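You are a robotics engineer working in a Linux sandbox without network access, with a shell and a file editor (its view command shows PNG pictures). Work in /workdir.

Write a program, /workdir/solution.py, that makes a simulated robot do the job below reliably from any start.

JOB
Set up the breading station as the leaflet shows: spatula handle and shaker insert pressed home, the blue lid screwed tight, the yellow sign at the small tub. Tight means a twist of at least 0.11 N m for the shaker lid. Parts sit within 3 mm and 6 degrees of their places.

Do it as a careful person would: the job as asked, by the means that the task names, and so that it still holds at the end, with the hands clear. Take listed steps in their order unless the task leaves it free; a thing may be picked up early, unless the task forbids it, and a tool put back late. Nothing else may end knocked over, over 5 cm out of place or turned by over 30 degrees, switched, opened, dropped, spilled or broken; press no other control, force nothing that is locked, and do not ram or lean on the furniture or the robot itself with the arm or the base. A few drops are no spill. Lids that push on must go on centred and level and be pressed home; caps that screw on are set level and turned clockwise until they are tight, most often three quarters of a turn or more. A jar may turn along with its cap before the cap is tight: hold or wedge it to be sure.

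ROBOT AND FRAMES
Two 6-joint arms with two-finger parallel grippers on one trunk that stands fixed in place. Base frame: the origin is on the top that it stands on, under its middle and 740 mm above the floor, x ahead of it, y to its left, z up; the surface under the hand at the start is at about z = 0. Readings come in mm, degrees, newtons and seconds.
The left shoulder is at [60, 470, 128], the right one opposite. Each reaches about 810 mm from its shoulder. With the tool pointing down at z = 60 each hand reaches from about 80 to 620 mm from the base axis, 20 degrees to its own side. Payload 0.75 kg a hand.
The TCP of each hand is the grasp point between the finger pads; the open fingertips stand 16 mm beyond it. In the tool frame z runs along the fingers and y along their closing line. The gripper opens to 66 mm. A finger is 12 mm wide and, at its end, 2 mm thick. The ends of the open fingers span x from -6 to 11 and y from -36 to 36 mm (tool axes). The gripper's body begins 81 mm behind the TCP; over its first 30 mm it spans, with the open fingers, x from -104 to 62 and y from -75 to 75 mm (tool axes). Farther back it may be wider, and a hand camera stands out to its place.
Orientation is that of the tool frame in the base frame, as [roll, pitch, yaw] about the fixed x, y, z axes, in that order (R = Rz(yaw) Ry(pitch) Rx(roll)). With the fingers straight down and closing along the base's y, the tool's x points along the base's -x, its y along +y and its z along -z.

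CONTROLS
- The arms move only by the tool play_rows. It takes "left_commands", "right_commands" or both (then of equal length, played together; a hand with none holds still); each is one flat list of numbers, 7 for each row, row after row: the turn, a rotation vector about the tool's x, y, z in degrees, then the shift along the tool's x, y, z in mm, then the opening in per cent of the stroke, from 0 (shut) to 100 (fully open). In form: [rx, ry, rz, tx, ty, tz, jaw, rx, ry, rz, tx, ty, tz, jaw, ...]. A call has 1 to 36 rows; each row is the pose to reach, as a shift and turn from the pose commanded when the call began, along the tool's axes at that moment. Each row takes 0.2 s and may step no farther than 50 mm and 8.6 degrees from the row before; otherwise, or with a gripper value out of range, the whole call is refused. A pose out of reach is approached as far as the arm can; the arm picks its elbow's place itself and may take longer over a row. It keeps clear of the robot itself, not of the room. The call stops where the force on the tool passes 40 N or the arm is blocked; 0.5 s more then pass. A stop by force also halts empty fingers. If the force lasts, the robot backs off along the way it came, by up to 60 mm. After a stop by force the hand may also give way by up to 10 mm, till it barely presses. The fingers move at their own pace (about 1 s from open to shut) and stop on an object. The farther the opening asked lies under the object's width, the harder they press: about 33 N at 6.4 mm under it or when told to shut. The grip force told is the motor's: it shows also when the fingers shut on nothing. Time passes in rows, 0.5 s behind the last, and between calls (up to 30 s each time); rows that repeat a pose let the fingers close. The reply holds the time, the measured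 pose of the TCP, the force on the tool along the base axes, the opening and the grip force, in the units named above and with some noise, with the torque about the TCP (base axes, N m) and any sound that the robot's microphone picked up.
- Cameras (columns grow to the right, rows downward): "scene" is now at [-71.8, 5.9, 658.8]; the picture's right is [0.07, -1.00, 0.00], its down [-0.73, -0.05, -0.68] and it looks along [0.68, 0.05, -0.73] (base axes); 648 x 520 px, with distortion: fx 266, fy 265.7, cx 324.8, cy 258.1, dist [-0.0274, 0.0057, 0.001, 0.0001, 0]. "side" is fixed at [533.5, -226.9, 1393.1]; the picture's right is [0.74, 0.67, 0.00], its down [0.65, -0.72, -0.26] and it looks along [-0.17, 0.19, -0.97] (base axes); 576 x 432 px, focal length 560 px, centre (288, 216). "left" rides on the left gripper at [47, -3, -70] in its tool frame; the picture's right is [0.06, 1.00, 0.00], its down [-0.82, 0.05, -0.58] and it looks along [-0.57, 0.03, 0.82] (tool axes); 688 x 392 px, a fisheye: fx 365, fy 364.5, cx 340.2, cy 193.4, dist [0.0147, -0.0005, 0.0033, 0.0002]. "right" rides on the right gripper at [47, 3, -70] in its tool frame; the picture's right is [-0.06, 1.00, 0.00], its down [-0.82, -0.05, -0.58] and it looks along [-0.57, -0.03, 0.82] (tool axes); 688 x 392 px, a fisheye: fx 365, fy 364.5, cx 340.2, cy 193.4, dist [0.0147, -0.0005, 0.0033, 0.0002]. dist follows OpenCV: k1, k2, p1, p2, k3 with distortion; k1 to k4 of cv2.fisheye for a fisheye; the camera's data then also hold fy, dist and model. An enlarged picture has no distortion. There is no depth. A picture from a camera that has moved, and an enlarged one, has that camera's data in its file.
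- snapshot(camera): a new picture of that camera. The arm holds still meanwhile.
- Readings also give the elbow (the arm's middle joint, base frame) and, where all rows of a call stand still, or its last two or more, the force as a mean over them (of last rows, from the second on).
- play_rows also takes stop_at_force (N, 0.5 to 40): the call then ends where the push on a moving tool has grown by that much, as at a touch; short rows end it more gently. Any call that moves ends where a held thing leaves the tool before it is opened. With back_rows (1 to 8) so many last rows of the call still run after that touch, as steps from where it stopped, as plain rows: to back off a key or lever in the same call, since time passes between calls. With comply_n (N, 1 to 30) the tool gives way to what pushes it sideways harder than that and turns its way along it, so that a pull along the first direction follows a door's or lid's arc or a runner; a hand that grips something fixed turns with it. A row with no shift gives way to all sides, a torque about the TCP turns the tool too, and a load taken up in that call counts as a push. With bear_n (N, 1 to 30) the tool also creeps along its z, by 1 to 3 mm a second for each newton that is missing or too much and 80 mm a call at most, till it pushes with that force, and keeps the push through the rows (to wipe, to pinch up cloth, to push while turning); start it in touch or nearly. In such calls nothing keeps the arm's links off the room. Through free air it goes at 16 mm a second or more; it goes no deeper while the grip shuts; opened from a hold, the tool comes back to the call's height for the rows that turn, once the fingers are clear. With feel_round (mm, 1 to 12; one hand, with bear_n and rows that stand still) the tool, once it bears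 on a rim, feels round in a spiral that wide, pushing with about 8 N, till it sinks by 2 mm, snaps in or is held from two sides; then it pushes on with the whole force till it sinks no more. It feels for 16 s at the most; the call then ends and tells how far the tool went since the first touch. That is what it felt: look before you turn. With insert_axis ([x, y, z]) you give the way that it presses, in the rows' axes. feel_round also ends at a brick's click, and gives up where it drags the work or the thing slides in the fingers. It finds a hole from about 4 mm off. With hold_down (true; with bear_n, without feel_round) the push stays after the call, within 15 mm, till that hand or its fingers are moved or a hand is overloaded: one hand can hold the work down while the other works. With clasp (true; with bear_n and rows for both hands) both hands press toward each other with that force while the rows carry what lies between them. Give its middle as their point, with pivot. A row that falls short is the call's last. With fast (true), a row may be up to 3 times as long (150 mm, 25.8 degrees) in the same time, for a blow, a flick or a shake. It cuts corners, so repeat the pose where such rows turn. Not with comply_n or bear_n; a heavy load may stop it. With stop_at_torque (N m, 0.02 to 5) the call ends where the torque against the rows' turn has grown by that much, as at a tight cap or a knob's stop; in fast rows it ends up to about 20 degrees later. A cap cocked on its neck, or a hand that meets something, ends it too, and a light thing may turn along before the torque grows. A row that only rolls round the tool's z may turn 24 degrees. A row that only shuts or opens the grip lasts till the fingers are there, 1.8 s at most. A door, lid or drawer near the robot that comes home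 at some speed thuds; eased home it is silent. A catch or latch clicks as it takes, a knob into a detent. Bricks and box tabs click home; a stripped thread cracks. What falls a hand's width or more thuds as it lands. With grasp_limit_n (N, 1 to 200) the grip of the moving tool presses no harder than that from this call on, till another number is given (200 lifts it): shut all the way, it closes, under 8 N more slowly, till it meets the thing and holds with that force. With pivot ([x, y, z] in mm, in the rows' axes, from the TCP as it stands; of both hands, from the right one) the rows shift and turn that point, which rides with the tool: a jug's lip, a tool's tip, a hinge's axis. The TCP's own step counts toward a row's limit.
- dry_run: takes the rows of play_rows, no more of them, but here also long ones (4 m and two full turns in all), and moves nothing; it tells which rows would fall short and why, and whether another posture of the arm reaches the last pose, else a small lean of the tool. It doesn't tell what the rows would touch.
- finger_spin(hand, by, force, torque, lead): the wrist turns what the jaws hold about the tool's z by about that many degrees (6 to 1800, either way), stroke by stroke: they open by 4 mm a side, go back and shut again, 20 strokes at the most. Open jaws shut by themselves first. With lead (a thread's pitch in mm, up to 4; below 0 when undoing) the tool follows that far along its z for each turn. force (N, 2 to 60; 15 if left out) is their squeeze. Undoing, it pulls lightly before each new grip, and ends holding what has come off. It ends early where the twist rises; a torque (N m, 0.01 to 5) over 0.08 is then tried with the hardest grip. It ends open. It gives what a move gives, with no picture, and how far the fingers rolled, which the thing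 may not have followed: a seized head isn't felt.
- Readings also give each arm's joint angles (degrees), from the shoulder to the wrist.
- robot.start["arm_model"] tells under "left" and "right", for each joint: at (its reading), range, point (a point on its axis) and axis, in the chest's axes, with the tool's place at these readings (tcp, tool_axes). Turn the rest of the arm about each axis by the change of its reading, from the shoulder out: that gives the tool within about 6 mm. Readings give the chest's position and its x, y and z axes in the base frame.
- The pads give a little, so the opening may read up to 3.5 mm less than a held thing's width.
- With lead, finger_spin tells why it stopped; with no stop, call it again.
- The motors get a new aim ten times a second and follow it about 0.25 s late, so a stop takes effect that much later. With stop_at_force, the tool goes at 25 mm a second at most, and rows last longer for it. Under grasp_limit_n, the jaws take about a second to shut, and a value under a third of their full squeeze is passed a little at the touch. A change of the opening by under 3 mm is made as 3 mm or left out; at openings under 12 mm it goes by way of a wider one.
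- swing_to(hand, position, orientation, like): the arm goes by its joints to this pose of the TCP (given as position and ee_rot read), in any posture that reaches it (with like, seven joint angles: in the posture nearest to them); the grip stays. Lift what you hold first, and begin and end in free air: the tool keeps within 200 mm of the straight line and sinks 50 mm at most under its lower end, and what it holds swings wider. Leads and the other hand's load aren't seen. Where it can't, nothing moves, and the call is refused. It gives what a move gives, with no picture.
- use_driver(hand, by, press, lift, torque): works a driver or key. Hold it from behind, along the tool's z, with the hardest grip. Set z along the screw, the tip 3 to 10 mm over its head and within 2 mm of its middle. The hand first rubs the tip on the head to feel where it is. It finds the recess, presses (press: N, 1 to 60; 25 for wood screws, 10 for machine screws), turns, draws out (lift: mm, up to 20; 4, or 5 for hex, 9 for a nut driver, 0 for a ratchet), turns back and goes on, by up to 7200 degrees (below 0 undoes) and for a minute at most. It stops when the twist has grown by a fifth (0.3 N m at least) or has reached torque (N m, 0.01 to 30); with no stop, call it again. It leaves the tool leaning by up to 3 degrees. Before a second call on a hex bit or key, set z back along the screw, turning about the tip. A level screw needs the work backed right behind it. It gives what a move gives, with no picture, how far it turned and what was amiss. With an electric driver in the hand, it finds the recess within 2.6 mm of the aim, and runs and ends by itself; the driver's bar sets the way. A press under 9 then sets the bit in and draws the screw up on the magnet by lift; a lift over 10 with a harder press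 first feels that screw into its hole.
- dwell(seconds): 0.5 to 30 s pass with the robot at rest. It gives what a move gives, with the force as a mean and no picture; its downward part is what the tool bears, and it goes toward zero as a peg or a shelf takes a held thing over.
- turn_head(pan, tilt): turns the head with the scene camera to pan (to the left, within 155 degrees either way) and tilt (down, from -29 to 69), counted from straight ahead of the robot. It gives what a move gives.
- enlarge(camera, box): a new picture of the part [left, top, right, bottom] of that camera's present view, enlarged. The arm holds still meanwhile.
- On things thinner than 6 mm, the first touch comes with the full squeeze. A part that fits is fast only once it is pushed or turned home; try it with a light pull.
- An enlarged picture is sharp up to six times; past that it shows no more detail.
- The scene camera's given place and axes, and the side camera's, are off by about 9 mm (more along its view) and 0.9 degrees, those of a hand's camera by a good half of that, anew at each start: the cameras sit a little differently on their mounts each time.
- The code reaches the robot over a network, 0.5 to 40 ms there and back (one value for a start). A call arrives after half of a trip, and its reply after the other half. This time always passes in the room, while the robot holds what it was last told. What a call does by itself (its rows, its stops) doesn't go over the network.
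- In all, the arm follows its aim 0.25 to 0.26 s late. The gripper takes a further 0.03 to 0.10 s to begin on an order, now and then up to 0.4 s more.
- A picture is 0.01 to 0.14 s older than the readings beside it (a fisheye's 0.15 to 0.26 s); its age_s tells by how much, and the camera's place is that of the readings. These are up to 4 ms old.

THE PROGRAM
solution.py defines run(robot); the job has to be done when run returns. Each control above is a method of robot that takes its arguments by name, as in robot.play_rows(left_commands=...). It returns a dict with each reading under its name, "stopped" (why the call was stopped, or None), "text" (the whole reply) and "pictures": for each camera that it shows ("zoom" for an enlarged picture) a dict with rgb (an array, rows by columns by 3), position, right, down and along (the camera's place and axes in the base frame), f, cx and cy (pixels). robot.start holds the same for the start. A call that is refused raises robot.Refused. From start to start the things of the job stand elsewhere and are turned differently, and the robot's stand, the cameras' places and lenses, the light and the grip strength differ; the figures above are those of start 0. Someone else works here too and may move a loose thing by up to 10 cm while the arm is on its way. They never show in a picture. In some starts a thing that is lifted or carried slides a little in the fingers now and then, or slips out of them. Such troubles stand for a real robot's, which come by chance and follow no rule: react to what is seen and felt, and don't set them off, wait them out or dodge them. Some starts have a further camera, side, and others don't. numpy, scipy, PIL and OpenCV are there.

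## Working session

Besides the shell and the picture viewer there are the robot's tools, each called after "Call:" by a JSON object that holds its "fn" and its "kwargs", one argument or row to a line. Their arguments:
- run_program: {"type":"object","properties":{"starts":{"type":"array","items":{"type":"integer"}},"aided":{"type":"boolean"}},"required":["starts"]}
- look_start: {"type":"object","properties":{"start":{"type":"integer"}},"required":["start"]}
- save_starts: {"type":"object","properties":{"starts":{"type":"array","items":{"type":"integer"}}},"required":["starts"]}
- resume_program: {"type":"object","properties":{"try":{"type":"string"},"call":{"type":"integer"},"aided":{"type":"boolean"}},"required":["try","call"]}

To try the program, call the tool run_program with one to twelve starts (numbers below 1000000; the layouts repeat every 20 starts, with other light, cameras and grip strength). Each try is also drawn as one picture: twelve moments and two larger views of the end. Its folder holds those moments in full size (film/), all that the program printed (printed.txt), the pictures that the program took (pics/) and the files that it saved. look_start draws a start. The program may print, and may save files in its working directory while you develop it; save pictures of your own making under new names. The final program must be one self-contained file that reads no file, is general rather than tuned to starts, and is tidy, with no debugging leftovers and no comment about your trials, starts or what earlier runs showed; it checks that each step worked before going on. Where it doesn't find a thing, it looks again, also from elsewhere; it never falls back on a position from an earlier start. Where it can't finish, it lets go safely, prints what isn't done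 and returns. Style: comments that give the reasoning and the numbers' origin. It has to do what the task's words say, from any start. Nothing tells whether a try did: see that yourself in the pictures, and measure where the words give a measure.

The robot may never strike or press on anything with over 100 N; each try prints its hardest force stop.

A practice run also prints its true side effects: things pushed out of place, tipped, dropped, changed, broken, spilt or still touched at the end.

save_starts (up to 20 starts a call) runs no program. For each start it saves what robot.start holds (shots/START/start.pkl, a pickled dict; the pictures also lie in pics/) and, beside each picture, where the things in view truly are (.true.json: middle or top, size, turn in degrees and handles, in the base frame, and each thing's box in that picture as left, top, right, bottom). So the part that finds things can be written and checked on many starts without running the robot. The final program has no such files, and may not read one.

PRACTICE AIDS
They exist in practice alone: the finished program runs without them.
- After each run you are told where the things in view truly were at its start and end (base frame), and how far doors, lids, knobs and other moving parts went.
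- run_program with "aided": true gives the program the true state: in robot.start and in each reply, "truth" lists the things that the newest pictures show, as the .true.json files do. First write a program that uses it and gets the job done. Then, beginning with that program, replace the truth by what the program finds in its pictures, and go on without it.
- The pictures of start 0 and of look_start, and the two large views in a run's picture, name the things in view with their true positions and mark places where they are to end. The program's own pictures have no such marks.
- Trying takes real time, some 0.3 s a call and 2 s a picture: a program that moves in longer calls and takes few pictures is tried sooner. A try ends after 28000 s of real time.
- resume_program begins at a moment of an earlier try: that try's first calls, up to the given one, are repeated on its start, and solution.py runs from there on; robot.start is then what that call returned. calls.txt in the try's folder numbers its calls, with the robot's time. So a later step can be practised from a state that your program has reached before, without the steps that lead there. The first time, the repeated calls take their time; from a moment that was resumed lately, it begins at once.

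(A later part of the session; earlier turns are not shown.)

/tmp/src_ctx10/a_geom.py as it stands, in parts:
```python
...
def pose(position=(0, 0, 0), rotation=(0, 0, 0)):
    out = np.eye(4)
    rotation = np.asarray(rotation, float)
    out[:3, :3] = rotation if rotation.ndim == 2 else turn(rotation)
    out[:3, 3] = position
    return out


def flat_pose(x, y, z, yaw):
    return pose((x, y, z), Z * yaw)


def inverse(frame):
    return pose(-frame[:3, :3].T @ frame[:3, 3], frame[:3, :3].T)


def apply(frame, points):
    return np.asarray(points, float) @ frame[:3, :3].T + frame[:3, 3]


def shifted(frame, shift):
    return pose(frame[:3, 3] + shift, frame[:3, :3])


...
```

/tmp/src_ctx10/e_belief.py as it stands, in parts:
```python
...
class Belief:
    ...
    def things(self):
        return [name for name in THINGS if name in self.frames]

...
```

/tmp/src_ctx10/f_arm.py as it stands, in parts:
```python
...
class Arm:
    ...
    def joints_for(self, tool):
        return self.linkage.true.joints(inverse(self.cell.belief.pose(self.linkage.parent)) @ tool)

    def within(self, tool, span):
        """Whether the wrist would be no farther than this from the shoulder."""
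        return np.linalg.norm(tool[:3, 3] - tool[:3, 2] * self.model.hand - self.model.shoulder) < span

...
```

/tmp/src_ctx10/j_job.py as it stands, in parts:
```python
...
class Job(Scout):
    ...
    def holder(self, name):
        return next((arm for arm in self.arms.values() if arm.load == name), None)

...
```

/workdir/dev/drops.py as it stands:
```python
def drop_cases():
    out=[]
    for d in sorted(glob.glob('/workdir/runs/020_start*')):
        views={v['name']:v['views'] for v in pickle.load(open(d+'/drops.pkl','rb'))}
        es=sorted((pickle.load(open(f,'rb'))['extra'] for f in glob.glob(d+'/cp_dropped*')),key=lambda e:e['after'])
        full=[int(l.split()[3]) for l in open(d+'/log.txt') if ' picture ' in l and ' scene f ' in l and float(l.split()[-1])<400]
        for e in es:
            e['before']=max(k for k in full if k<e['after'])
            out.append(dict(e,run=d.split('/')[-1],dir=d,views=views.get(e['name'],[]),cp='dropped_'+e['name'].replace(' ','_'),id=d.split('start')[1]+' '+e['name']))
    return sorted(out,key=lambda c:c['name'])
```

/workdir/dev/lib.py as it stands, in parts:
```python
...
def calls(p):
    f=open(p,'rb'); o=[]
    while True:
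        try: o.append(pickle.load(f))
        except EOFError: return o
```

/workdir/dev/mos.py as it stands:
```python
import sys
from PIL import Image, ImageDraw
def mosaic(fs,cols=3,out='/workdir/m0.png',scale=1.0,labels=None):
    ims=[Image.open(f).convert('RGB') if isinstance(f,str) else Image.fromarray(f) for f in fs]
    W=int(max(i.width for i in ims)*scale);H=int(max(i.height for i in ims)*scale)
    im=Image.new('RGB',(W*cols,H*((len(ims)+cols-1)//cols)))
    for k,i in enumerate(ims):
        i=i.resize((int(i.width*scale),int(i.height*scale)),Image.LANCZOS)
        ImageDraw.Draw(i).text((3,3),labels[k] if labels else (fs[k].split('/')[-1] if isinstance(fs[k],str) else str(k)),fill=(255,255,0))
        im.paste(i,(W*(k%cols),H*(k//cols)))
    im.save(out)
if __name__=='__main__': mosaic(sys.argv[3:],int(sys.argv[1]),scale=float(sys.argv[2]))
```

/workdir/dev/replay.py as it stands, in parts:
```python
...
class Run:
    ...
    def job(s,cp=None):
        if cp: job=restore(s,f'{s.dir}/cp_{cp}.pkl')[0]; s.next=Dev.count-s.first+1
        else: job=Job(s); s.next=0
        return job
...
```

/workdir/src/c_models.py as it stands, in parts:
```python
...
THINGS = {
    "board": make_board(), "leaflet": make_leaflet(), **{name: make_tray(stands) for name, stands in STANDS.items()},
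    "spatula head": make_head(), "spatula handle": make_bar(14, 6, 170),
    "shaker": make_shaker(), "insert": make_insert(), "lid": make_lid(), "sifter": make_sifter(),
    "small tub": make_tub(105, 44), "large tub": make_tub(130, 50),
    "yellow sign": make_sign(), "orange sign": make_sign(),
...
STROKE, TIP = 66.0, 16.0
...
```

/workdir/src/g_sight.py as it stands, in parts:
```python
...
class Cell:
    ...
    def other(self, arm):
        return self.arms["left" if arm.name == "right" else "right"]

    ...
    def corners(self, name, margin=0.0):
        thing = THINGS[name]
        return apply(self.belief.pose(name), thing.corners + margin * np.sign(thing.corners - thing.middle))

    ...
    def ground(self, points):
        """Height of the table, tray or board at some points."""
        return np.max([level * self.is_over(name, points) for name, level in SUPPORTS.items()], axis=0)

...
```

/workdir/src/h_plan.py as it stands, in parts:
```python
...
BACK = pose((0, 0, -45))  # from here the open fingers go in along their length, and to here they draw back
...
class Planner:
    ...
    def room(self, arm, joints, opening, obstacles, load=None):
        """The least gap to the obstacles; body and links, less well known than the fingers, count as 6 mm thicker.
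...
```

```bash
cd /workdir && grep -B3 -A1 "out of reach" runs/027_start5009/log.txt | grep -v "CHECKPOINT" | cut -c1-7,14-230 | head -24; grep -B3 -A1 -m2 "out of reach" runs/027_start5015/log.txt | cut -c1-7,14-230; grep -B3 -m1 "out of reach" runs/023_start2019/log.txt runs/027_start5017/log.txt -h | cut -c1-7,14-230; python3 - <<'E'
exec(open('/workdir/dev/lib.py').read())
for run in ('027_start5009','027_start5015','023_start2019','027_start5017'):
  L=calls(f'/workdir/runs/{run}/calls.pkl'); prev=None;n=0
  for i,(nm,k,r) in enumerate(L):
    key=[x for x in r if 'out of reach' in x]
    if key and n<4:
        n+=1; h=key[0].split()[0]; print(run,i,prev[h+'_position'],prev[h+'_joint angles'],'->',r[h+'_position'],r[h+'_joint angles'],r[key[0]], len(k[h+'_commands'])//7)
    if 'left_position' in r: prev=r
E
```

```text
 330.4       route left via 2 margin 15; ends 40 10
 340.0          #223 play_rows l 24  F[-6.9, 12.0, -6.2] T[-0.06, 0.12, -0.17] w66.1  
 340.0          lag [-0.9 -0.3 -0.2 -0.1  0.1 -0.1]
 340.8          #224 play_rows l 8  F[-6.9, 13.6, -6.1] T[-0.12, 0.07, -0.2] w66.1  left hand out of reach, approached as far as the arm can: row 1 (row 1: joint 5 at its end (1 is at the shoulder); short by 3.0 mm and 2.0 d
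 340.8          lag [-15.5   8.6  64.7 -13.3  23.3 -35.7]
 340.8 TROUBLE the left arm was stopped on its way: left hand out of reach, approached as far as the arm can
--
 346.5       route left via 2 margin 15; ends 40 10
 354.4          #231 play_rows l 21  F[-5.3, 7.1, -6.0] T[-0.01, 0.09, 0.15] w66.1  
 354.4          lag [-2.5 -0.5  1.2 -0.2 -0.3 -0.2]
 356.4          #232 play_rows l 10  F[-7.9, 13.7, -6.2] T[-0.15, -0.05, -0.04] w66.1  left hand out of reach, approached as far as the arm can: row 7 (row 7: joint 5 at its end (1 is at the shoulder); short by 15.0 mm and 6
 356.4          lag [-15.2   6.6  66.4 -18.3  -2.8 -14.9]
 356.4 TROUBLE the left arm was stopped on its way: left hand out of reach, approached as far as the arm can
--
 363.5    off yellow sign: [-7.800e+00  1.673e+02 -8.100e+00 -1.000e-01  4.000e-01  1.540e+01]
 363.5    off orange sign: [ 6.890e+01  3.451e+02 -8.300e+00  2.000e-01  8.000e-01  1.570e+01]
 363.5       route right via 1 margin 15; ends 40 40
 368.8          #240 play_rows r 24  F[-9.5, -0.5, -6.9] T[0.06, -0.06, -0.04] w66.1  right hand out of reach, approached as far as the arm can: row 16 (row 16: joint 5 at its end (1 is at the shoulder); short by 27.0 mm and
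 368.8          lag [ -83.  -264.1   70.5   14.8  -21.5  -29.9]
 368.8 TROUBLE the right arm was stopped on its way: right hand out of reach, approached as far as the arm can
--
 373.3       route left via 2 margin 8; ends 40 10
 383.4          #247 play_rows l 24  F[-6.8, 13.0, -4.5] T[-0.04, 0.18, -0.18] w66.1  
 383.4          lag [ 0.2 -0.8 -0.5 -0.1  0.4 -0.2]
1059.6    off yellow sign: [ 36.4 160.1  -7.5   0.2   0.4  24.7]
1059.6    off orange sign: [111.1 348.2  -7.4   0.   -0.5  24.2]
1059.6       route left via 1 margin 15; ends 40 6
1066.2          #673 play_rows l 24  F[-6.7, 5.8, -4.0] T[-0.06, 0.14, -0.14] w66.1  left hand out of reach, approached as far as the arm can: row 19 (row 19: joint 5 at its end (1 is at the shoulder); short by 21.0 mm and 5
1066.2          lag [ 45.   80.8 107.1 -21.9   9.9 -28.1]
1066.2 TROUBLE the left arm was stopped on its way: left hand out of reach, approached as far as the arm can
1066.2 === CHECKPOINT trouble 673 call 673
 744.0    FIND small tub
 744.0    picture 185 scene f 1403
 744.0       route left via 0 margin 15; ends 40 40
 748.6          #509 play_rows l 16  F[-1.9, -6.4, -4.0] T[-0.06, 0.13, 0.13] w65.6  left hand out of reach, approached as far as the arm can: row 13 (row 13: the arm would meet the robot's body; short by 9.0 mm and 8.0 degr
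--
 939.6       utensil tray: q 0.65 n 52 sur 0 step [ 0.3 -0.2 -0.6] [0.  0.1 0.2]
 939.6       tub tray: q 0.60 n 218 sur 2 step [-1.5 -1.3  0.7] [0.1 0.1 0.1]
 939.6       route left via 0 margin 15; ends 40 40
 941.2          #579 play_rows l 7  F[3.3, 6.3, 0.4] T[0.1, 0.01, -0.13] w66.0  left hand out of reach, approached as far as the arm can: row 3 (row 3: the arm would meet the robot's body; short by 6.0 mm and 2.0 degrees)
027_start5009 224 [347.1, 158.9, 275.3] [61.3, 29.3, 0.0, 48.0, -38.3, 124.1, 83.9] -> [352.5, 157.7, 270.1] [61.1, 31.8, 0.0, 45.9, -40.4, 125.6, 86.4] row 1 (row 1: joint 5 at its end (1 is at the shoulder); short by 3.0 mm and 2.0 degrees) 8
027_start5009 232 [336.5, 256.8, 298.4] [49.1, 3.5, 0.0, 75.0, -21.6, 109.3, -44.0] -> [352.4, 154.0, 267.5] [61.3, 32.5, 0.0, 45.0, -40.1, 125.6, -59.9] row 7 (row 7: joint 5 at its end (1 is at the shoulder); short by 15.0 mm and 6.0 degrees) 10
027_start5009 240 [164.3, -597.2, 280.7] [-48.3, -35.2, 0.0, 111.2, -1.9, 104.7, -4.3] -> [360.0, -576.3, 359.6] [0.9, 5.5, 0.0, 67.9, -43.0, 125.5, -47.5] row 16 (row 16: joint 5 at its end (1 is at the shoulder); short by 27.0 mm and 4.0 degrees) 24
027_start5009 248 [389.2, 176.1, 303.5] [62.7, 32.7, 0.0, 52.1, -68.2, 121.7, 56.3] -> [393.9, 171.9, 297.7] [62.1, 38.4, 0.0, 46.5, -73.9, 125.8, 60.3] row 2 (row 2: joint 5 at its end (1 is at the shoulder); short by 4.0 mm and 3.0 degrees) 9
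027_start5015 673 [166.9, 607.8, 276.6] [-51.3, -34.0, 0.0, 111.2, -0.8, 102.8, -4.7] -> [433.9, 239.0, 326.6] [41.1, 30.4, 0.0, 28.7, -26.4, 126.2, 92.5] row 19 (row 19: joint 5 at its end (1 is at the shoulder); short by 21.0 mm and 5.0 degrees) 24
027_start5015 681 [170.5, 601.6, 275.3] [-48.7, -34.7, 0.0, 111.9, -1.1, 102.4, -2.0] -> [455.3, 375.0, 367.5] [28.4, 22.9, 0.0, 36.5, -40.0, 125.6, -42.6] row 19 (row 19: joint 5 at its end (1 is at the shoulder); short by 11.0 mm and 2.0 degrees) 24
027_start5015 690 [380.2, 178.8, 286.0] [60.6, 32.3, 0.0, 48.8, -55.4, 124.1, 78.4] -> [383.2, 176.6, 285.0] [60.5, 34.5, 0.0, 46.2, -57.5, 125.6, 79.6] row 1 (row 1: joint 5 at its end (1 is at the shoulder); short by 4.0 mm and 3.0 degrees) 8
027_start5015 699 [376.0, 311.5, 307.0] [43.2, 4.7, 0.0, 75.2, -32.6, 110.3, -45.6] -> [382.2, 178.1, 276.9] [60.4, 34.6, 0.0, 48.0, -56.9, 125.6, -64.5] row 9 (row 9: joint 5 at its end (1 is at the shoulder); short by 11.0 mm and 6.0 degrees) 13
023_start2019 509 [175.4, 595.6, 276.8] [-50.0, -34.3, 0.0, 111.4, 2.2, 103.6, -13.0] -> [198.2, 662.9, 238.3] [-65.2, -17.4, 0.0, 107.8, 13.1, 99.4, -101.0] row 13 (row 13: the arm would meet the robot's body; short by 9.0 mm and 8.0 degrees) 16
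023_start2019 510 [198.2, 662.9, 238.3] [-65.2, -17.4, 0.0, 107.8, 13.1, 99.4, -101.0] -> [198.2, 663.0, 238.4] [-65.2, -17.4, 0.0, 107.8, 13.1, 99.4, -101.0] row 1 (row 1: the arm would meet the robot's body; short by 9.0 mm and 6.0 degrees) 5
023_start2019 511 [198.2, 663.0, 238.4] [-65.2, -17.4, 0.0, 107.8, 13.1, 99.4, -101.0] -> [198.2, 663.1, 238.5] [-65.2, -17.4, 0.0, 107.7, 13.1, 99.4, -101.0] row 1 (row 1: the arm would meet the robot's body; short by 9.0 mm and 6.0 degrees) 5
023_start2019 512 [198.2, 663.1, 238.5] [-65.2, -17.4, 0.0, 107.7, 13.1, 99.4, -101.0] -> [198.2, 663.3, 238.6] [-65.2, -17.4, 0.0, 107.7, 13.1, 99.4, -101.0] row 1 (row 1: the arm would meet the robot's body; short by 9.0 mm and 6.0 degrees) 5
027_start5017 579 [257.6, 666.2, 161.7] [-56.4, -5.4, 0.0, 111.7, 16.3, 87.7, -138.8] -> [209.3, 647.8, 170.6] [-65.0, -16.1, 0.0, 120.8, 17.5, 87.6, -132.3] row 3 (row 3: the arm would meet the robot's body; short by 6.0 mm and 2.0 degrees) 7
```

```bash
cd /workdir && python3 - <<'E'
exec(open('/workdir/dev/lib.py').read())
for run in ('027_start5003','023_start2019'):
  L=calls(f'/workdir/runs/{run}/calls.pkl'); prev=None;last=None
  for i,(nm,k,r) in enumerate(L):
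    key=[x for x in r if 'out of reach' in x]
    if key:
        h=key[0].split()[0]; sig=np.round(np.array(r[h+'_joint angles'])/8).tolist()
        if sig!=last: print(run,i,prev[h+'_position'],prev[h+'_joint angles'],'->',r[h+'_position'],r[h+'_joint angles'],r[key[0]][:90], len(k[h+'_commands'])//7)
        last=sig
    if 'left_position' in r: prev=r
E
grep -A14 -m1 "out of reach" runs/023_start2019/log.txt | cut -c1-7,14-150 | grep -v "lag\|: q"
```

```text
027_start5003 408 [374.9, 558.4, 146.8] [-16.3, -0.4, 0.0, 106.4, 1.0, 79.4, -154.5] -> [180.2, 612.6, 166.7] [-65.4, -26.8, 0.0, 129.4, 14.5, 86.7, -122.5] row 14 (row 14: the arm would meet the robot's body; short by 8.0 mm and 5.0 degrees) 16
027_start5003 430 [426.4, 604.4, 146.5] [-20.6, 11.1, 0.0, 91.6, 0.9, 82.7, -159.1] -> [186.9, 597.9, 168.2] [-65.4, -35.4, 0.0, 134.8, 18.4, 81.5, -93.9] row 19 (row 19: the arm would meet the robot's body; short by 12.0 mm and 7.0 degrees) 19
027_start5003 438 [275.9, 565.0, 145.9] [-25.6, -17.5, 0.0, 124.4, 2.2, 78.2, -144.6] -> [168.0, 628.8, 159.4] [-65.2, -21.6, 0.0, 126.6, 9.0, 88.2, -141.0] row 8 (row 8: the arm would meet the robot's body; short by 11.0 mm and 5.0 degrees) 10
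027_start5003 458 [242.9, 739.8, 165.8] [-62.5, 5.5, 0.0, 97.5, 10.9, 93.7, -141.2] -> [227.1, 736.9, 165.5] [-65.3, 3.0, 0.0, 100.7, 11.6, 92.4, -139.7] row 1 (row 1: the arm would meet the robot's body; short by 7.0 mm and 2.0 degrees) 3
027_start5003 546 [340.3, 672.3, 145.8] [-36.5, 3.1, 0.0, 102.3, 1.3, 80.1, -154.8] -> [198.4, 633.0, 126.9] [-65.2, -23.8, 0.0, 134.9, 17.5, 71.9, -106.9] row 14 (row 14: the arm would meet the robot's body; short by 7.0 mm and 4.0 degrees) 16
027_start5003 652 [335.3, 547.2, 147.9] [-16.5, -8.1, 0.0, 114.9, 1.3, 78.4, -154.9] -> [182.1, 632.4, 162.7] [-65.0, -19.9, 0.0, 124.9, 12.2, 88.3, -135.1] row 12 (row 12: the arm would meet the robot's body; short by 8.0 mm and 4.0 degrees) 13
027_start5003 1128 [162.2, 592.7, 278.1] [-49.6, -34.0, 0.0, 111.1, -0.5, 107.0, -6.0] -> [172.8, 661.3, 199.6] [-65.2, -14.5, 0.0, 113.0, 6.4, 98.6, -110.6] row 15 (row 15: the arm would meet the robot's body; short by 8.0 mm and 6.0 degrees) 19
027_start5003 1190 [169.8, 600.0, 279.5] [-48.9, -34.1, 0.0, 110.7, -0.9, 104.3, -6.5] -> [175.5, 638.0, 193.2] [-65.4, -22.3, 0.0, 120.3, 10.1, 92.9, -99.3] row 14 (row 14: the arm would meet the robot's body; short by 9.0 mm and 7.0 degrees) 17
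027_start5003 1223 [228.6, 627.4, 172.2] [-57.4, -25.0, 0.0, 126.9, 17.0, 77.8, -46.6] -> [200.7, 623.6, 166.9] [-65.5, -29.0, 0.0, 131.1, 19.1, 79.0, -77.2] row 4 (row 4: the arm would meet the robot's body; short by 4.0 mm and 4.0 degrees) 5
027_start5003 1265 [260.0, 653.1, 167.1] [-39.7, -21.1, 0.0, 123.6, -4.1, 68.7, -156.5] -> [179.4, 712.7, 181.0] [-65.1, -14.7, 0.0, 114.9, 1.7, 81.7, -150.1] row 6 (row 6: the arm would meet the robot's body; short by 7.0 mm and 2.0 degrees) 14
027_start5003 1371 [170.9, 631.8, 148.0] [-59.9, -28.1, 0.0, 132.3, 4.3, 77.8, -98.8] -> [168.3, 676.9, 189.5] [-65.3, -21.3, 0.0, 119.1, 3.5, 85.3, -117.2] row 3 (row 3: the arm would meet the robot's body; short by 6.0 mm and 1.0 degrees) 4
027_start5003 1377 [167.1, 603.3, 280.1] [-50.4, -34.0, 0.0, 110.5, -0.7, 104.2, -8.4] -> [189.6, 653.2, 207.8] [-65.1, -24.6, 0.0, 118.9, 11.6, 88.1, -63.1] row 8 (row 8: the arm would meet the robot's body; short by 15.0 mm and 7.0 degrees) 11
027_start5003 1399 [168.4, 599.7, 278.6] [-49.6, -34.2, 0.0, 111.0, -0.5, 104.3, -6.8] -> [157.3, 624.9, 185.6] [-65.3, -27.2, 0.0, 125.0, 6.8, 91.4, -80.9] row 10 (row 10: the arm would meet the robot's body; short by 5.0 mm and 3.0 degrees) 17
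027_start5003 1492 [261.7, 639.6, 146.0] [-43.1, -14.4, 0.0, 121.5, 4.2, 74.9, -102.0] -> [197.5, 665.7, 155.4] [-65.2, -16.4, 0.0, 122.6, 12.4, 81.3, -112.9] row 3 (row 3: the arm would meet the robot's body; short by 9.0 mm and 2.0 degrees) 4
027_start5003 1544 [167.6, 600.8, 277.6] [-50.0, -34.3, 0.0, 111.2, -0.5, 103.9, -7.6] -> [188.5, 640.9, 198.1] [-65.2, -26.9, 0.0, 122.6, 13.0, 86.4, -66.6] row 8 (row 8: the arm would meet the robot's body; short by 6.0 mm and 3.0 degrees) 11
027_start5003 1636 [323.4, -68.5, 162.0] [49.2, 30.5, 0.0, 60.8, 18.4, 96.6, -112.2] -> [112.7, -226.6, 222.8] [76.1, -32.0, 0.0, 122.0, 2.1, 73.3, -14.4] row 13 (row 13: the arm would meet the robot's body; short by 10.0 mm and 3.0 degrees) 14
027_start5003 1924 [320.3, -63.5, 114.3] [51.3, 36.5, 0.0, 59.6, 14.9, 97.0, -130.7] -> [140.7, -172.1, 229.3] [76.4, -19.7, 0.0, 111.5, -2.5, 72.6, -16.8] row 16 (row 16: the arm would meet the robot's body; short by 14.0 mm and 5.0 degrees) 21
027_start5003 1942 [168.0, 601.6, 282.0] [-49.3, -34.2, 0.0, 110.3, -1.1, 104.4, -6.7] -> [135.6, 309.3, 307.2] [76.5, -37.2, 0.0, 107.9, -10.6, 101.9, 68.5] row 10 (row 10: the arm would meet the robot's body; short by 9.0 mm and 1.0 degrees) 18
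027_start5003 2309 [167.8, 600.6, 280.7] [-49.6, -34.2, 0.0, 110.5, -0.7, 104.5, -6.8] -> [160.8, 606.3, 179.0] [-65.5, -16.5, 0.0, 122.2, 10.4, 102.9, -31.2] row 6 (row 6: the arm would meet the robot's body; short by 8.0 mm and 3.0 degrees) 16
027_start5003 2322 [167.4, 600.3, 276.1] [-50.3, -33.9, 0.0, 111.3, -0.2, 104.3, -7.8] -> [161.2, 606.2, 176.1] [-65.2, -16.2, 0.0, 122.6, 10.3, 102.4, 30.3] row 11 (row 11: the arm would meet the robot's body; short by 10.0 mm and 7.0 degrees) 21
027_start5003 2335 [167.5, 600.6, 276.6] [-50.1, -33.7, 0.0, 111.1, -0.4, 104.5, -6.8] -> [162.2, 605.1, 177.0] [-65.4, -16.1, 0.0, 122.5, 10.9, 102.8, -31.2] row 6 (row 6: the arm would meet the robot's body; short by 7.0 mm and 3.0 degrees) 16
027_start5003 2348 [166.9, 602.2, 278.8] [-51.0, -33.9, 0.0, 110.7, 0.0, 104.4, -8.4] -> [160.9, 608.8, 181.5] [-65.3, -17.0, 0.0, 121.8, 10.0, 102.7, 28.5] row 10 (row 10: the arm would meet the robot's body; short by 5.0 mm and 3.0 degrees) 21
027_start5003 2361 [167.2, 600.9, 274.8] [-50.4, -33.9, 0.0, 111.6, -0.3, 104.0, -7.3] -> [161.6, 605.3, 178.8] [-65.2, -16.7, 0.0, 122.4, 10.5, 102.8, -30.5] row 6 (row 6: the arm would meet the robot's body; short by 9.0 mm and 3.0 degrees) 16
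027_start5003 2374 [166.7, 601.6, 277.0] [-51.0, -34.0, 0.0, 111.1, 0.0, 104.3, -8.4] -> [160.5, 608.3, 180.8] [-65.4, -16.8, 0.0, 121.8, 10.0, 102.8, 28.4] row 10 (row 10: the arm would meet the robot's body; short by 4.0 mm and 3.0 degrees) 21
027_start5003 2387 [167.0, 599.1, 276.4] [-49.7, -34.1, 0.0, 111.4, -0.6, 104.5, -6.5] -> [163.2, 604.2, 174.9] [-65.4, -15.5, 0.0, 122.7, 11.2, 102.8, -31.5] row 6 (row 6: the arm would meet the robot's body; short by 5.0 mm and 2.0 degrees) 16
027_start5003 2400 [166.7, 600.0, 276.0] [-50.2, -34.1, 0.0, 111.4, -0.4, 104.3, -7.7] -> [160.1, 605.3, 177.9] [-65.3, -16.7, 0.0, 122.5, 10.2, 102.7, 30.0] row 10 (row 10: the arm would meet the robot's body; short by 5.0 mm and 3.0 degrees) 20
027_start5003 2413 [167.0, 601.0, 276.5] [-50.1, -33.7, 0.0, 111.1, -0.6, 104.6, -7.2] -> [163.1, 605.1, 175.7] [-65.2, -15.7, 0.0, 122.5, 11.0, 102.8, -31.3] row 6 (row 6: the arm would meet the robot's body; short by 6.0 mm and 2.0 degrees) 16
027_start5003 2426 [166.1, 601.2, 274.8] [-51.0, -33.9, 0.0, 111.5, -0.1, 104.2, -8.3] -> [160.7, 607.1, 179.6] [-65.2, -16.9, 0.0, 122.1, 10.1, 102.7, 28.3] row 10 (row 10: the arm would meet the robot's body; short by 7.0 mm and 5.0 degrees) 20
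027_start5003 2439 [166.8, 600.0, 275.6] [-50.0, -34.0, 0.0, 111.5, -0.6, 104.4, -6.8] -> [162.2, 604.0, 176.3] [-65.2, -16.0, 0.0, 122.7, 10.9, 102.8, -31.2] row 6 (row 6: the arm would meet the robot's body; short by 7.0 mm and 3.0 degrees) 16
027_start5003 2452 [167.7, 601.7, 277.3] [-50.3, -33.8, 0.0, 111.0, -0.4, 104.2, -7.5] -> [159.8, 606.8, 180.3] [-65.3, -17.1, 0.0, 122.2, 9.9, 102.7, 29.3] row 10 (row 10: the arm would meet the robot's body; short by 7.0 mm and 4.0 degrees) 20
027_start5003 2465 [168.0, 601.1, 276.9] [-49.9, -33.7, 0.0, 111.0, -0.6, 104.5, -6.9] -> [162.3, 606.4, 176.5] [-65.4, -15.6, 0.0, 122.2, 10.8, 102.9, -31.4] row 6 (row 6: the arm would meet the robot's body; short by 7.0 mm and 3.0 degrees) 16
027_start5003 2478 [167.3, 600.8, 276.3] [-50.4, -33.9, 0.0, 111.3, -0.2, 104.2, -8.0] -> [160.5, 605.1, 178.9] [-65.3, -16.9, 0.0, 122.5, 10.2, 102.8, 29.7] row 11 (row 11: the arm would meet the robot's body; short by 11.0 mm and 8.0 degrees) 21
027_start5003 2491 [168.5, 601.0, 275.0] [-49.9, -33.5, 0.0, 111.3, -0.4, 104.3, -6.7] -> [162.5, 604.9, 176.7] [-65.3, -16.0, 0.0, 122.5, 10.9, 102.7, -30.8] row 6 (row 6: the arm would meet the robot's body; short by 7.0 mm and 3.0 degrees) 16
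027_start5003 2504 [167.1, 602.1, 277.4] [-50.8, -33.8, 0.0, 111.0, -0.1, 104.4, -8.3] -> [160.8, 608.7, 180.8] [-65.2, -16.7, 0.0, 121.7, 9.9, 102.8, 28.9] row 10 (row 10: the arm would meet the robot's body; short by 4.0 mm and 3.0 degrees) 21
027_start5003 2529 [167.5, 598.9, 277.9] [-49.5, -34.4, 0.0, 111.2, -0.6, 104.3, -7.1] -> [161.4, 609.0, 125.8] [-65.3, -20.9, 0.0, 133.5, 9.8, 84.3, -139.1] row 20 (row 20: the arm would meet the robot's body; short by 8.0 mm and 6.0 degrees) 20
027_start5003 2534 [165.2, 600.6, 275.6] [-50.8, -34.1, 0.0, 111.5, -0.2, 104.4, -8.3] -> [131.0, 624.8, 251.3] [-65.4, -33.6, 0.0, 115.9, 0.0, 100.7, -65.5] row 8 (row 8: the arm would meet the robot's body; short by 8.0 mm and 8.0 degrees) 19
027_start5003 2548 [167.9, 600.0, 277.9] [-49.5, -34.4, 0.0, 111.2, -0.8, 104.0, -7.5] -> [164.1, 604.5, 175.3] [-65.1, -15.7, 0.0, 122.7, 11.2, 102.6, -31.3] row 6 (row 6: the arm would meet the robot's body; short by 5.0 mm and 2.0 degrees) 16
027_start5003 2561 [167.2, 601.1, 276.6] [-50.8, -34.2, 0.0, 111.4, 0.0, 104.0, -8.3] -> [159.9, 606.6, 181.0] [-65.3, -17.4, 0.0, 122.2, 10.0, 102.7, 28.2] row 10 (row 10: the arm would meet the robot's body; short by 4.0 mm and 3.0 degrees) 21
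027_start5003 2574 [167.8, 601.4, 276.6] [-50.3, -33.6, 0.0, 111.0, -0.3, 104.3, -7.3] -> [162.7, 605.7, 176.1] [-65.3, -15.8, 0.0, 122.4, 10.8, 102.7, -31.3] row 6 (row 6: the arm would meet the robot's body; short by 7.0 mm and 3.0 degrees) 16
027_start5003 2587 [167.6, 601.4, 276.2] [-50.4, -34.0, 0.0, 111.3, -0.2, 104.0, -8.1] -> [160.0, 605.7, 180.2] [-65.2, -17.3, 0.0, 122.4, 10.0, 102.6, 28.6] row 10 (row 10: the arm would meet the robot's body; short by 4.0 mm and 3.0 degrees) 21
027_start5003 2600 [167.2, 601.0, 274.7] [-50.4, -33.7, 0.0, 111.4, -0.3, 104.2, -7.1] -> [163.6, 605.3, 177.0] [-65.2, -16.1, 0.0, 122.4, 11.0, 102.7, -30.6] row 6 (row 6: the arm would meet the robot's body; short by 8.0 mm and 3.0 degrees) 16
027_start5003 2613 [166.6, 600.5, 275.9] [-50.9, -34.2, 0.0, 111.5, 0.1, 104.1, -8.7] -> [160.0, 606.5, 181.6] [-65.5, -17.4, 0.0, 122.1, 10.2, 102.8, 27.7] row 10 (row 10: the arm would meet the robot's body; short by 5.0 mm and 4.0 degrees) 21
027_start5003 2626 [167.7, 600.9, 276.6] [-50.0, -34.1, 0.0, 111.3, -0.5, 104.1, -7.3] -> [162.3, 605.2, 175.1] [-65.5, -15.8, 0.0, 122.7, 11.0, 102.6, -31.6] row 6 (row 6: the arm would meet the robot's body; short by 6.0 mm and 2.0 degrees) 16
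027_start5003 2639 [167.5, 599.7, 275.4] [-50.2, -34.1, 0.0, 111.6, -0.1, 104.1, -7.8] -> [160.4, 605.7, 178.6] [-65.4, -16.8, 0.0, 122.5, 10.4, 102.6, 29.4] row 10 (row 10: the arm would meet the robot's body; short by 5.0 mm and 4.0 degrees) 20
027_start5003 2652 [168.7, 600.5, 275.7] [-49.3, -33.7, 0.0, 111.2, -0.7, 104.3, -6.5] -> [163.9, 603.5, 171.5] [-65.3, -15.0, 0.0, 123.1, 11.5, 102.5, -32.0] row 7 (row 7: the arm would meet the robot's body; short by 17.0 mm and 7.0 degrees) 16
027_start5003 2665 [166.4, 600.7, 275.5] [-50.8, -34.2, 0.0, 111.6, -0.1, 104.1, -8.4] -> [160.3, 606.6, 179.2] [-65.5, -17.0, 0.0, 122.3, 10.2, 102.6, 28.6] row 10 (row 10: the arm would meet the robot's body; short by 4.0 mm and 3.0 degrees) 21
027_start5003 2678 [167.3, 600.4, 276.4] [-49.8, -34.1, 0.0, 111.3, -0.6, 104.2, -7.4] -> [162.9, 605.0, 175.7] [-65.1, -16.0, 0.0, 122.6, 10.8, 102.5, -31.3] row 6 (row 6: the arm would meet the robot's body; short by 7.0 mm and 3.0 degrees) 16
027_start5003 2691 [168.8, 601.8, 277.4] [-50.8, -33.7, 0.0, 110.9, 0.3, 104.2, -8.3] -> [160.6, 609.2, 182.6] [-65.3, -17.1, 0.0, 121.6, 9.9, 102.8, 27.8] row 10 (row 10: the arm would meet the robot's body; short by 9.0 mm and 6.0 degrees) 20
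023_start2019 509 [175.4, 595.6, 276.8] [-50.0, -34.3, 0.0, 111.4, 2.2, 103.6, -13.0] -> [198.2, 662.9, 238.3] [-65.2, -17.4, 0.0, 107.8, 13.1, 99.4, -101.0] row 13 (row 13: the arm would meet the robot's body; short by 9.0 mm and 8.0 degrees) 16
 748.6          #509 play_rows l 16  F[-1.9, -6.4, -4.0] T[-0.06, 0.13, 0.13] w65.6  left hand out of reach, approached as far as the arm can: r
 748.6       route left via 0 margin 15; ends 40 40
 749.4          #510 play_rows l 5  F[-2.2, -5.5, -4.2] T[-0.05, 0.14, 0.13] w65.6  left hand out of reach, approached as far as the arm can: ro
 749.4       route left via 0 margin 15; ends 40 40
 750.3          #511 play_rows l 5  F[-1.8, -6.4, -4.4] T[-0.03, 0.16, 0.09] w65.6  left hand out of reach, approached as far as the arm can: ro
 750.3       route left via 0 margin 15; ends 40 40
 751.1          #512 play_rows l 5  F[-1.9, -6.1, -4.4] T[-0.04, 0.14, 0.08] w65.6  left hand out of reach, approached as far as the arm can: ro
```

```bash
cd /workdir && python3 - <<'E'
exec(open('/workdir/dev/lib.py').read())
lo={'left':[],'right':[]}
for d in sorted(glob.glob('/workdir/runs/02[3-7]*/calls.pkl')):
  L=calls(d)
  for h in lo:
    q=[r[h+'_joint angles'][0] for _,_,r in L if h+'_joint angles' in r]; lo[h].append((min(q),max(q)))
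for h in lo: a=np.array(lo[h]); print(h,np.sort(a[:,0])[:8],np.sort(a[:,1])[-14:])
print(L[0][2]['arm_model']['left']['range'],L[0][2]['arm_model']['left']['axis'][0],L[0][2]['arm_model']['right']['axis'][0])
E
grep -B6 -m1 "no hand can bring" runs/027_start5015/log.txt | cut -c1-7,14-150;grep -B6 -m1 "no hand can bring" runs/027_start5001/log.txt | cut -c1-7,14-150; grep -B8 -m1 "no free spot" runs/027_start5009/log.txt | cut -c1-7,14-150; ls runs/027_start5015/ | grep -i "large\|trouble" | head -5; cat dev/rt.sh; head -30 dev/rescue_test.py
```

```text
left [-65.6 -65.2 -65.  -54.1 -52.9 -52.7 -52.3 -52.2] [71.4 71.4 72.4 72.5 72.6 73.1 73.5 73.5 73.6 73.7 73.8 75.  75.7 76.5]
right [-53.4 -52.1 -52.1 -51.9 -51.7 -51.6 -51.6 -51.4] [60.9 62.1 67.3 67.8 67.9 69.8 69.9 70.4 72.1 73.4 73.8 74.7 75.  76.5]
[[-175.0, 175.0], [-104.0, 70.0], [0.0, 0.0], [2.0, 178.0], [-175.0, 175.0], [-105.0, 126.0], [-175.0, 175.0]] [0.0, 0.0, -1.0] [0.0, 0.0, 1.0]
1056.0    off yellow sign: [ 36.6 160.3  -7.5   0.2   0.4  24.6]
1056.0    off orange sign: [110.9 348.5  -7.4   0.   -0.4  24.1]
1056.0 === CHECKPOINT before large tub 1 call 666
1056.0    plan large tub: odd True 0 picks 490 places, direct inf
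1056.0    plan large tub: handover inf after 0
1056.0    plan large tub: handover inf after 0
1056.0 TROUBLE no hand can bring the large tub to its place
1652.1    off yellow sign: [ 1.860e+01  1.379e+02 -7.700e+00  1.000e-01 -1.000e-01  1.470e+01]
1652.1    off orange sign: [ 9.610e+01  3.124e+02 -8.200e+00 -3.000e-01  7.000e-01  1.410e+01]
1652.1 === CHECKPOINT before sifter 1 call 983
1652.1    plan sifter: odd True 0 picks 189 places, direct inf
1652.1    plan sifter: handover inf after 0
1652.1    plan sifter: handover inf after 0
1652.1 TROUBLE no hand can bring the sifter to its place
1963.6          #1187 play_rows r 3  F[7.0, 6.4, -0.9] T[-0.14, 0.06, 0.05] w44.7  
1963.6          nudge [-0.15 -0.18  0.21] went [0.28 0.09 0.24] rev [1 1 1]
1963.6       settle right [-0.3  0.2  0.7] turn [ 0.  -0.3 -0.2]
1965.0          #1188 play_rows r 2  F[2.4, 3.4, -0.1] T[0.02, -0.14, -0.04] w20.6  
1965.0    gripped sifter: 20.6
1966.7          #1189 play_rows r 6  F[1.1, -0.6, -4.9] T[0.14, 0.01, 0.09] w20.6  
1966.7          lag [-0.2 -0.2 -0.7  0.1 -0.2  0.1]
1966.7    lifted sifter, short by 0.7
1966.7 TROUBLE there is no free spot for the sifter
cp_before_large_tub_0.pkl
cp_before_large_tub_1.pkl
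cp_before_large_tub_10.pkl
cp_before_large_tub_11.pkl
cp_before_large_tub_12.pkl
cd /workdir; timeout 560 python3 dev/rescue_test.py insert large lid orange shaker > /tmp/r1.txt 2>&1 & timeout 560 python3 dev/rescue_test.py sifter small spatula yellow > /tmp/r2.txt 2>&1; wait; cat /tmp/r1.txt /tmp/r2.txt
# kinematic dry run of the rescue of dropped parts
exec(open('/workdir/dev/sim.py').read().split("if __name__")[0]); exec(open('/workdir/dev/drops.py').read())
def scene(c,place,seed=0):
    s=int(c['id'].split()[0]); job=setup(s,seed); b=job.belief; name=c['name']
    for n in SEATS:
        if n==name: break
        b.put(n,Frame(SEATS[n].base,SEATS[n].local),np.eye(6)*.01); job.seated.add(n); job.fast.add(n)
    b.put(name,Frame(None,place),np.eye(6)*.01)
    return job
if __name__=='__main__':
  for c in drop_cases():
    if len(sys.argv)>1 and not any(a in c['id'] for a in sys.argv[1:]): continue
    d=pickle.load(open(f"/workdir/dev/found/{c['id'].replace(' ','_')}.pkl",'rb')); name=c['name']
    if not d['ok']: continue
    st=pickle.load(open(f"{c['dir']}/cp_{c['cp']}.pkl",'rb')); job=scene(c,d['place']); b=job.belief
    # same ground as in the drop
    for n in FURNITURE: b.frames[n].local=st['frames'][n][1]
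    b.hang(name,job.cell.support_at(d['place'][:3,3]))
    for n in PARTS:
        if n!=name and n!=SEATS[name].base and least_gap(b.blocks([name]),b.blocks([n]))<-3: b.frames[n].local=shifted(b.frames[n].local,-Z*900)
    t=time.process_time(); LOG.clear(); WORST.clear(); out=[]
    for k in range(4):
        try: job.step()
        except Trouble as e: out.append(f'[{e}]')
        if name in job.seated: break
    pl=[l.split(': ')[1].replace(' picks ','/').replace(' places, direct','').replace('odd True','O').replace('odd False','S').replace('handover','H').replace(' after ','@') for l in LOG if 'plan' in l]
    print('OK  ' if name in job.seated else 'FAIL',c['id'],f't{tilt_of(d["place"]):.0f} {time.process_time()-t:.0f}s',' | '.join(pl[:6]),*out[:2],WORST[:1] or '',flush=True)
```

```bash
cd /workdir && grep -A8 -m1 "FIND large tub" runs/027_start5015/log.txt | grep picture | head -3; grep -A8 -m1 "FIND sifter" runs/027_start5001/log.txt | grep picture | head -3;  n=$(grep -A8 -m1 "FIND large tub" runs/027_start5015/log.txt | grep -m1 picture | awk '{print $4}'); m=$(grep -A8 -m1 "FIND sifter" runs/027_start5001/log.txt | grep -m1 picture | awk '{print $4}'); python3 dev/mos.py 2 0.9 runs/027_start5015/raw/${n}_* runs/027_start5015/raw/$((n+1))_* runs/027_start5001/raw/${m}_* runs/027_start5001/raw/$((m+1))_*; cat dev/sim.py
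```

```text
1035.2 171.3    picture 211 scene f 1501
1042.3 171.7    picture 212 left f 365
1592.6 347.1    picture 324 scene f 1450
1601.9 347.7    picture 325 right f 365
# kinematic dry run of the job over layouts: no vision, no physics
exec(open('/workdir/dev/lib.py').read()); exec(open('/workdir/dev/hooks.py').read()); os.makedirs('/tmp/w',exist_ok=True); os.chdir('/tmp/w')
class Fake:
    def __init__(s,st): s.start=st; s.Refused=KeyError; s.calls=0
ROWS=[0]; WORST=[]
def follow(self, stations, step=40.0, touching=False, **o):
    ROWS[0]+=len(self.spaced([self.joints]+list(stations),step,min(7.0,step/2)))+3
    bad=[j for j in stations if self.strain(j)==np.inf]
    if bad: WORST.append(f'strain {self.name} {bad[0].round()}')
    self.linkage.reading=stations[-1]-self.linkage.zeros; self.opening=self.jaw if self.jaw or not self.load else self.opening
Arm.follow=follow; Arm.settle_at=lambda *a,**k:None; Arm.ease=lambda s:None
def bear(s,*a,**k): s.cell.sounds='snap'
Arm.bear=bear
def grip(s,o,**k): s.jaw=s.opening=o
Arm.grip=grip
def close_on(s,arm,name,grasp,goal): arm.jaw=0; arm.opening=grasp.width-1
Job.screw=lambda s:s.fast.add("lid")
Job.close_on=close_on
Cell.look=lambda s,c,names,around=None:{n:True for n in names}
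Scout.track=lambda s,n:True; Cell.lose=lambda s,n:None; Scout.survey=lambda s,**k:s.rest(*s.arms.values()); Cell.call=lambda *a,**k:{}
Job.leans=lambda s:s.straightenings<1+("orange sign" in s.seated)
def checkpoint(*a,**k): pass
def note_state(*a,**k): pass
LOG=[]
def note(t): LOG.append(t)
def show(arm,g,T):
    t=T@g.pose; return f"{arm.name[0]} w{g.width:.0f} z{apply(g.pose,g.pad)[2]:.0f} L{np.degrees(np.arccos(-t[2,2])):.0f}"
def setup(s,seed=0):
    job=Job(Fake(pickle.load(open(f'/workdir/shots/{s%20}/start.pkl','rb')))); b=job.belief
    tr=truth_of(s); tr.setdefault('leaflet',flat_pose(623,-33,0,-90))
    rnd=np.random.default_rng(s+100*seed)
    for n,T in tr.items(): b.put(n,Frame(None,T),np.eye(6)*.01)
    for t,ns in CARGO.items():
        for n in ns: b.hang(n,t)
    for a in job.arms.values(): a.linkage.zeros=rnd.normal(size=6)*[1,1,1,2.3,1.2,2.3]
    b.assume=lambda *a:None
    job.clear_view(); return job
if __name__=='__main__':
  for s in [int(a) for a in sys.argv[1:]]:
    job=setup(s); ROWS[0]=0; t=time.process_time(); LOG.clear(); WORST.clear(); out=[]
    for a in job.arms.values():
        try: job.calibrate(a); job.rest(a)
        except Trouble as e: out.append(f'CAL {e}')
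    for n in SEATS:
        k=len(LOG)
        try: job.step()
        except Trouble as e:
            out.append(f'[{n}: {e}]')
            if job.holder(n): job.belief.put(n,Frame(SEATS[n].base,SEATS[n].local),np.eye(6)); job.seated.add(n)
        pl=[l for l in LOG[k:] if 'plan' in l]
        if pl: out.append(n[-6:]+' '+'/'.join(l.split()[-1] if 'direct' in l else l.split()[-3] for l in pl)+'!'*sum('margin 8' in l for l in LOG[k:]))
    print(s,f'{time.process_time()-t:.0f}s rows {ROWS[0]}',' '.join(out),WORST[:3],flush=True)
```

View /workdir/m0.png

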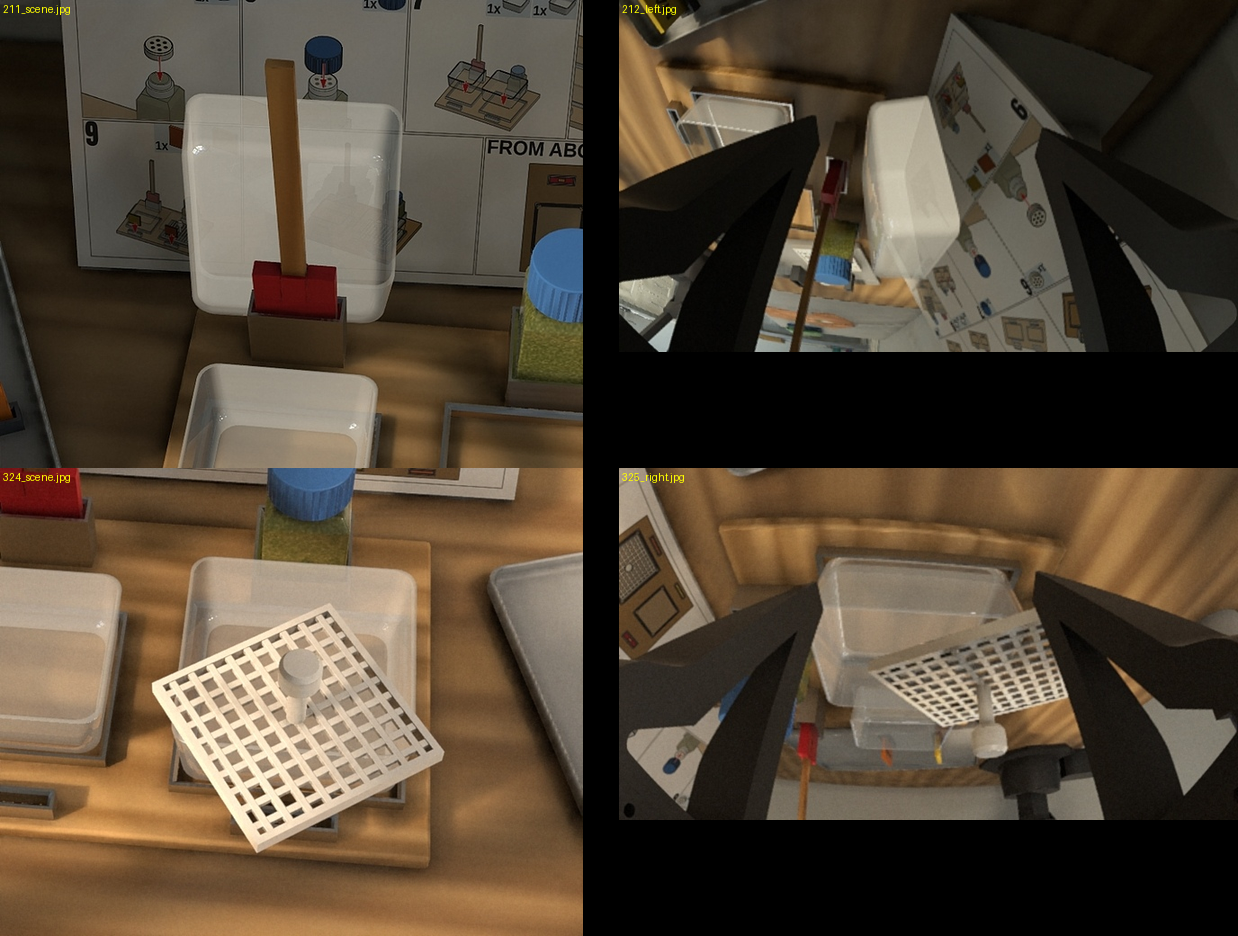

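```bash
cd /workdir && cat > dev/t23.py <<'E'
exec(open('/workdir/dev/replay.py').read())
R=Run('027_start5009'); job=R.job('trouble_1189'); pl=job.planner; arm=job.holder('sifter')
print(arm.name, job.belief.frames['sifter'].local.round(2))
local, obstacles = job.belief.frames[arm.load].local, pl.obstacles(arm=job.cell.other(arm))
load=apply(local, THINGS[arm.load].blocks); res=[]
for x,y,yaw in itertools.product((190,260,330),range(-420,421,70),range(0,360,45)):
    tool=flat_pose(x,y,0,yaw)@inverse(local); corners=apply(tool,load).reshape(-1,3)
    tool=shifted(tool,Z*(job.cell.ground(corners).max()-corners[:,2].min()))
    p=[arm.joints_for(t) for t in (tool,shifted(tool,Z*20),tool@BACK)]
    if arm.within(tool,570) and max(map(arm.strain,p))<np.inf: res.append((round(pl.room(arm,p[1],STROKE,obstacles,load)),round(pl.room(arm,p[0],STROKE,obstacles)),x,y,yaw))
print(sorted(res)[-12:])
for n in job.belief.things(): print(n,job.belief.pose(n)[:3,3].round())
E
python3 dev/t23.py; sed -n 1,111p src/b_shapes.py | grep -n "def least_gap" -A32
```

```text
right [[-1.   -0.   -0.    2.26]
 [-0.    1.    0.   -0.08]
 [ 0.    0.   -1.   54.96]
 [ 0.    0.    0.    1.  ]]
[(10, 29, 190, -280, 45), (10, 29, 190, -280, 225), (10, 29, 330, -280, 0), (10, 29, 330, -280, 45), (10, 29, 330, -280, 135), (10, 29, 330, -280, 180), (10, 31, 260, -350, 135), (10, 31, 260, -350, 315), (10, 31, 330, -280, 315), (10, 33, 330, -280, 90), (10, 34, 260, -350, 45), (10, 39, 330, -280, 270)]
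board [371. -35.   0.]
leaflet [628. -24.   0.]
utensil tray [ 352. -345.   -0.]
tub tray [340. 315.  -0.]
spatula head [453.  51.  12.]
spatula handle [450.  51.  67.]
shaker [ 456. -109.   13.]
insert [ 456. -109.   95.]
lid [ 456. -109.   85.]
sifter [ 334. -209.   77.]
small tub [352.  47.  12.]
large tub [ 235. -124.   18.]
yellow sign [270.  46.  12.]
orange sign [188. -75.   2.]
98:def least_gap(first, second, enough=40.0):
99-    """The least distance between two sets of blocks, by separating axes; below 0 they overlap."""
100-    apart = np.maximum(first.min(1)[:, None] - second.max(1), second.min(1) - first.max(1)[:, None]).max(2)
101-    near = np.nonzero(apart < enough)
102-    if not len(near[0]):
103-        return enough
104-    pairs = np.stack([first[near[0]], second[near[1]]])
105-    faces = pairs[:, :, SIDES]
106-    normals = np.cross(faces[..., 2, :] - faces[..., 0, :], faces[..., 3, :] - faces[..., 1, :])
107-    edges = pairs[:, :, [1, 3, 4]] - pairs[:, :, :1]
108-    crossed = np.cross(edges[0][:, :, None], edges[1][:, None]).reshape(-1, 9, 3) + 1e-9
109-    spans = unit(np.concatenate([normals[0], normals[1], crossed], axis=1)) @ pairs.transpose(0, 1, 3, 2)
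110-    low, high = spans.min(3), spans.max(3)
111-    return min(enough, np.maximum(np.maximum(low[0] - high[1], low[1] - high[0]).max(1), apart[near]).min())
```

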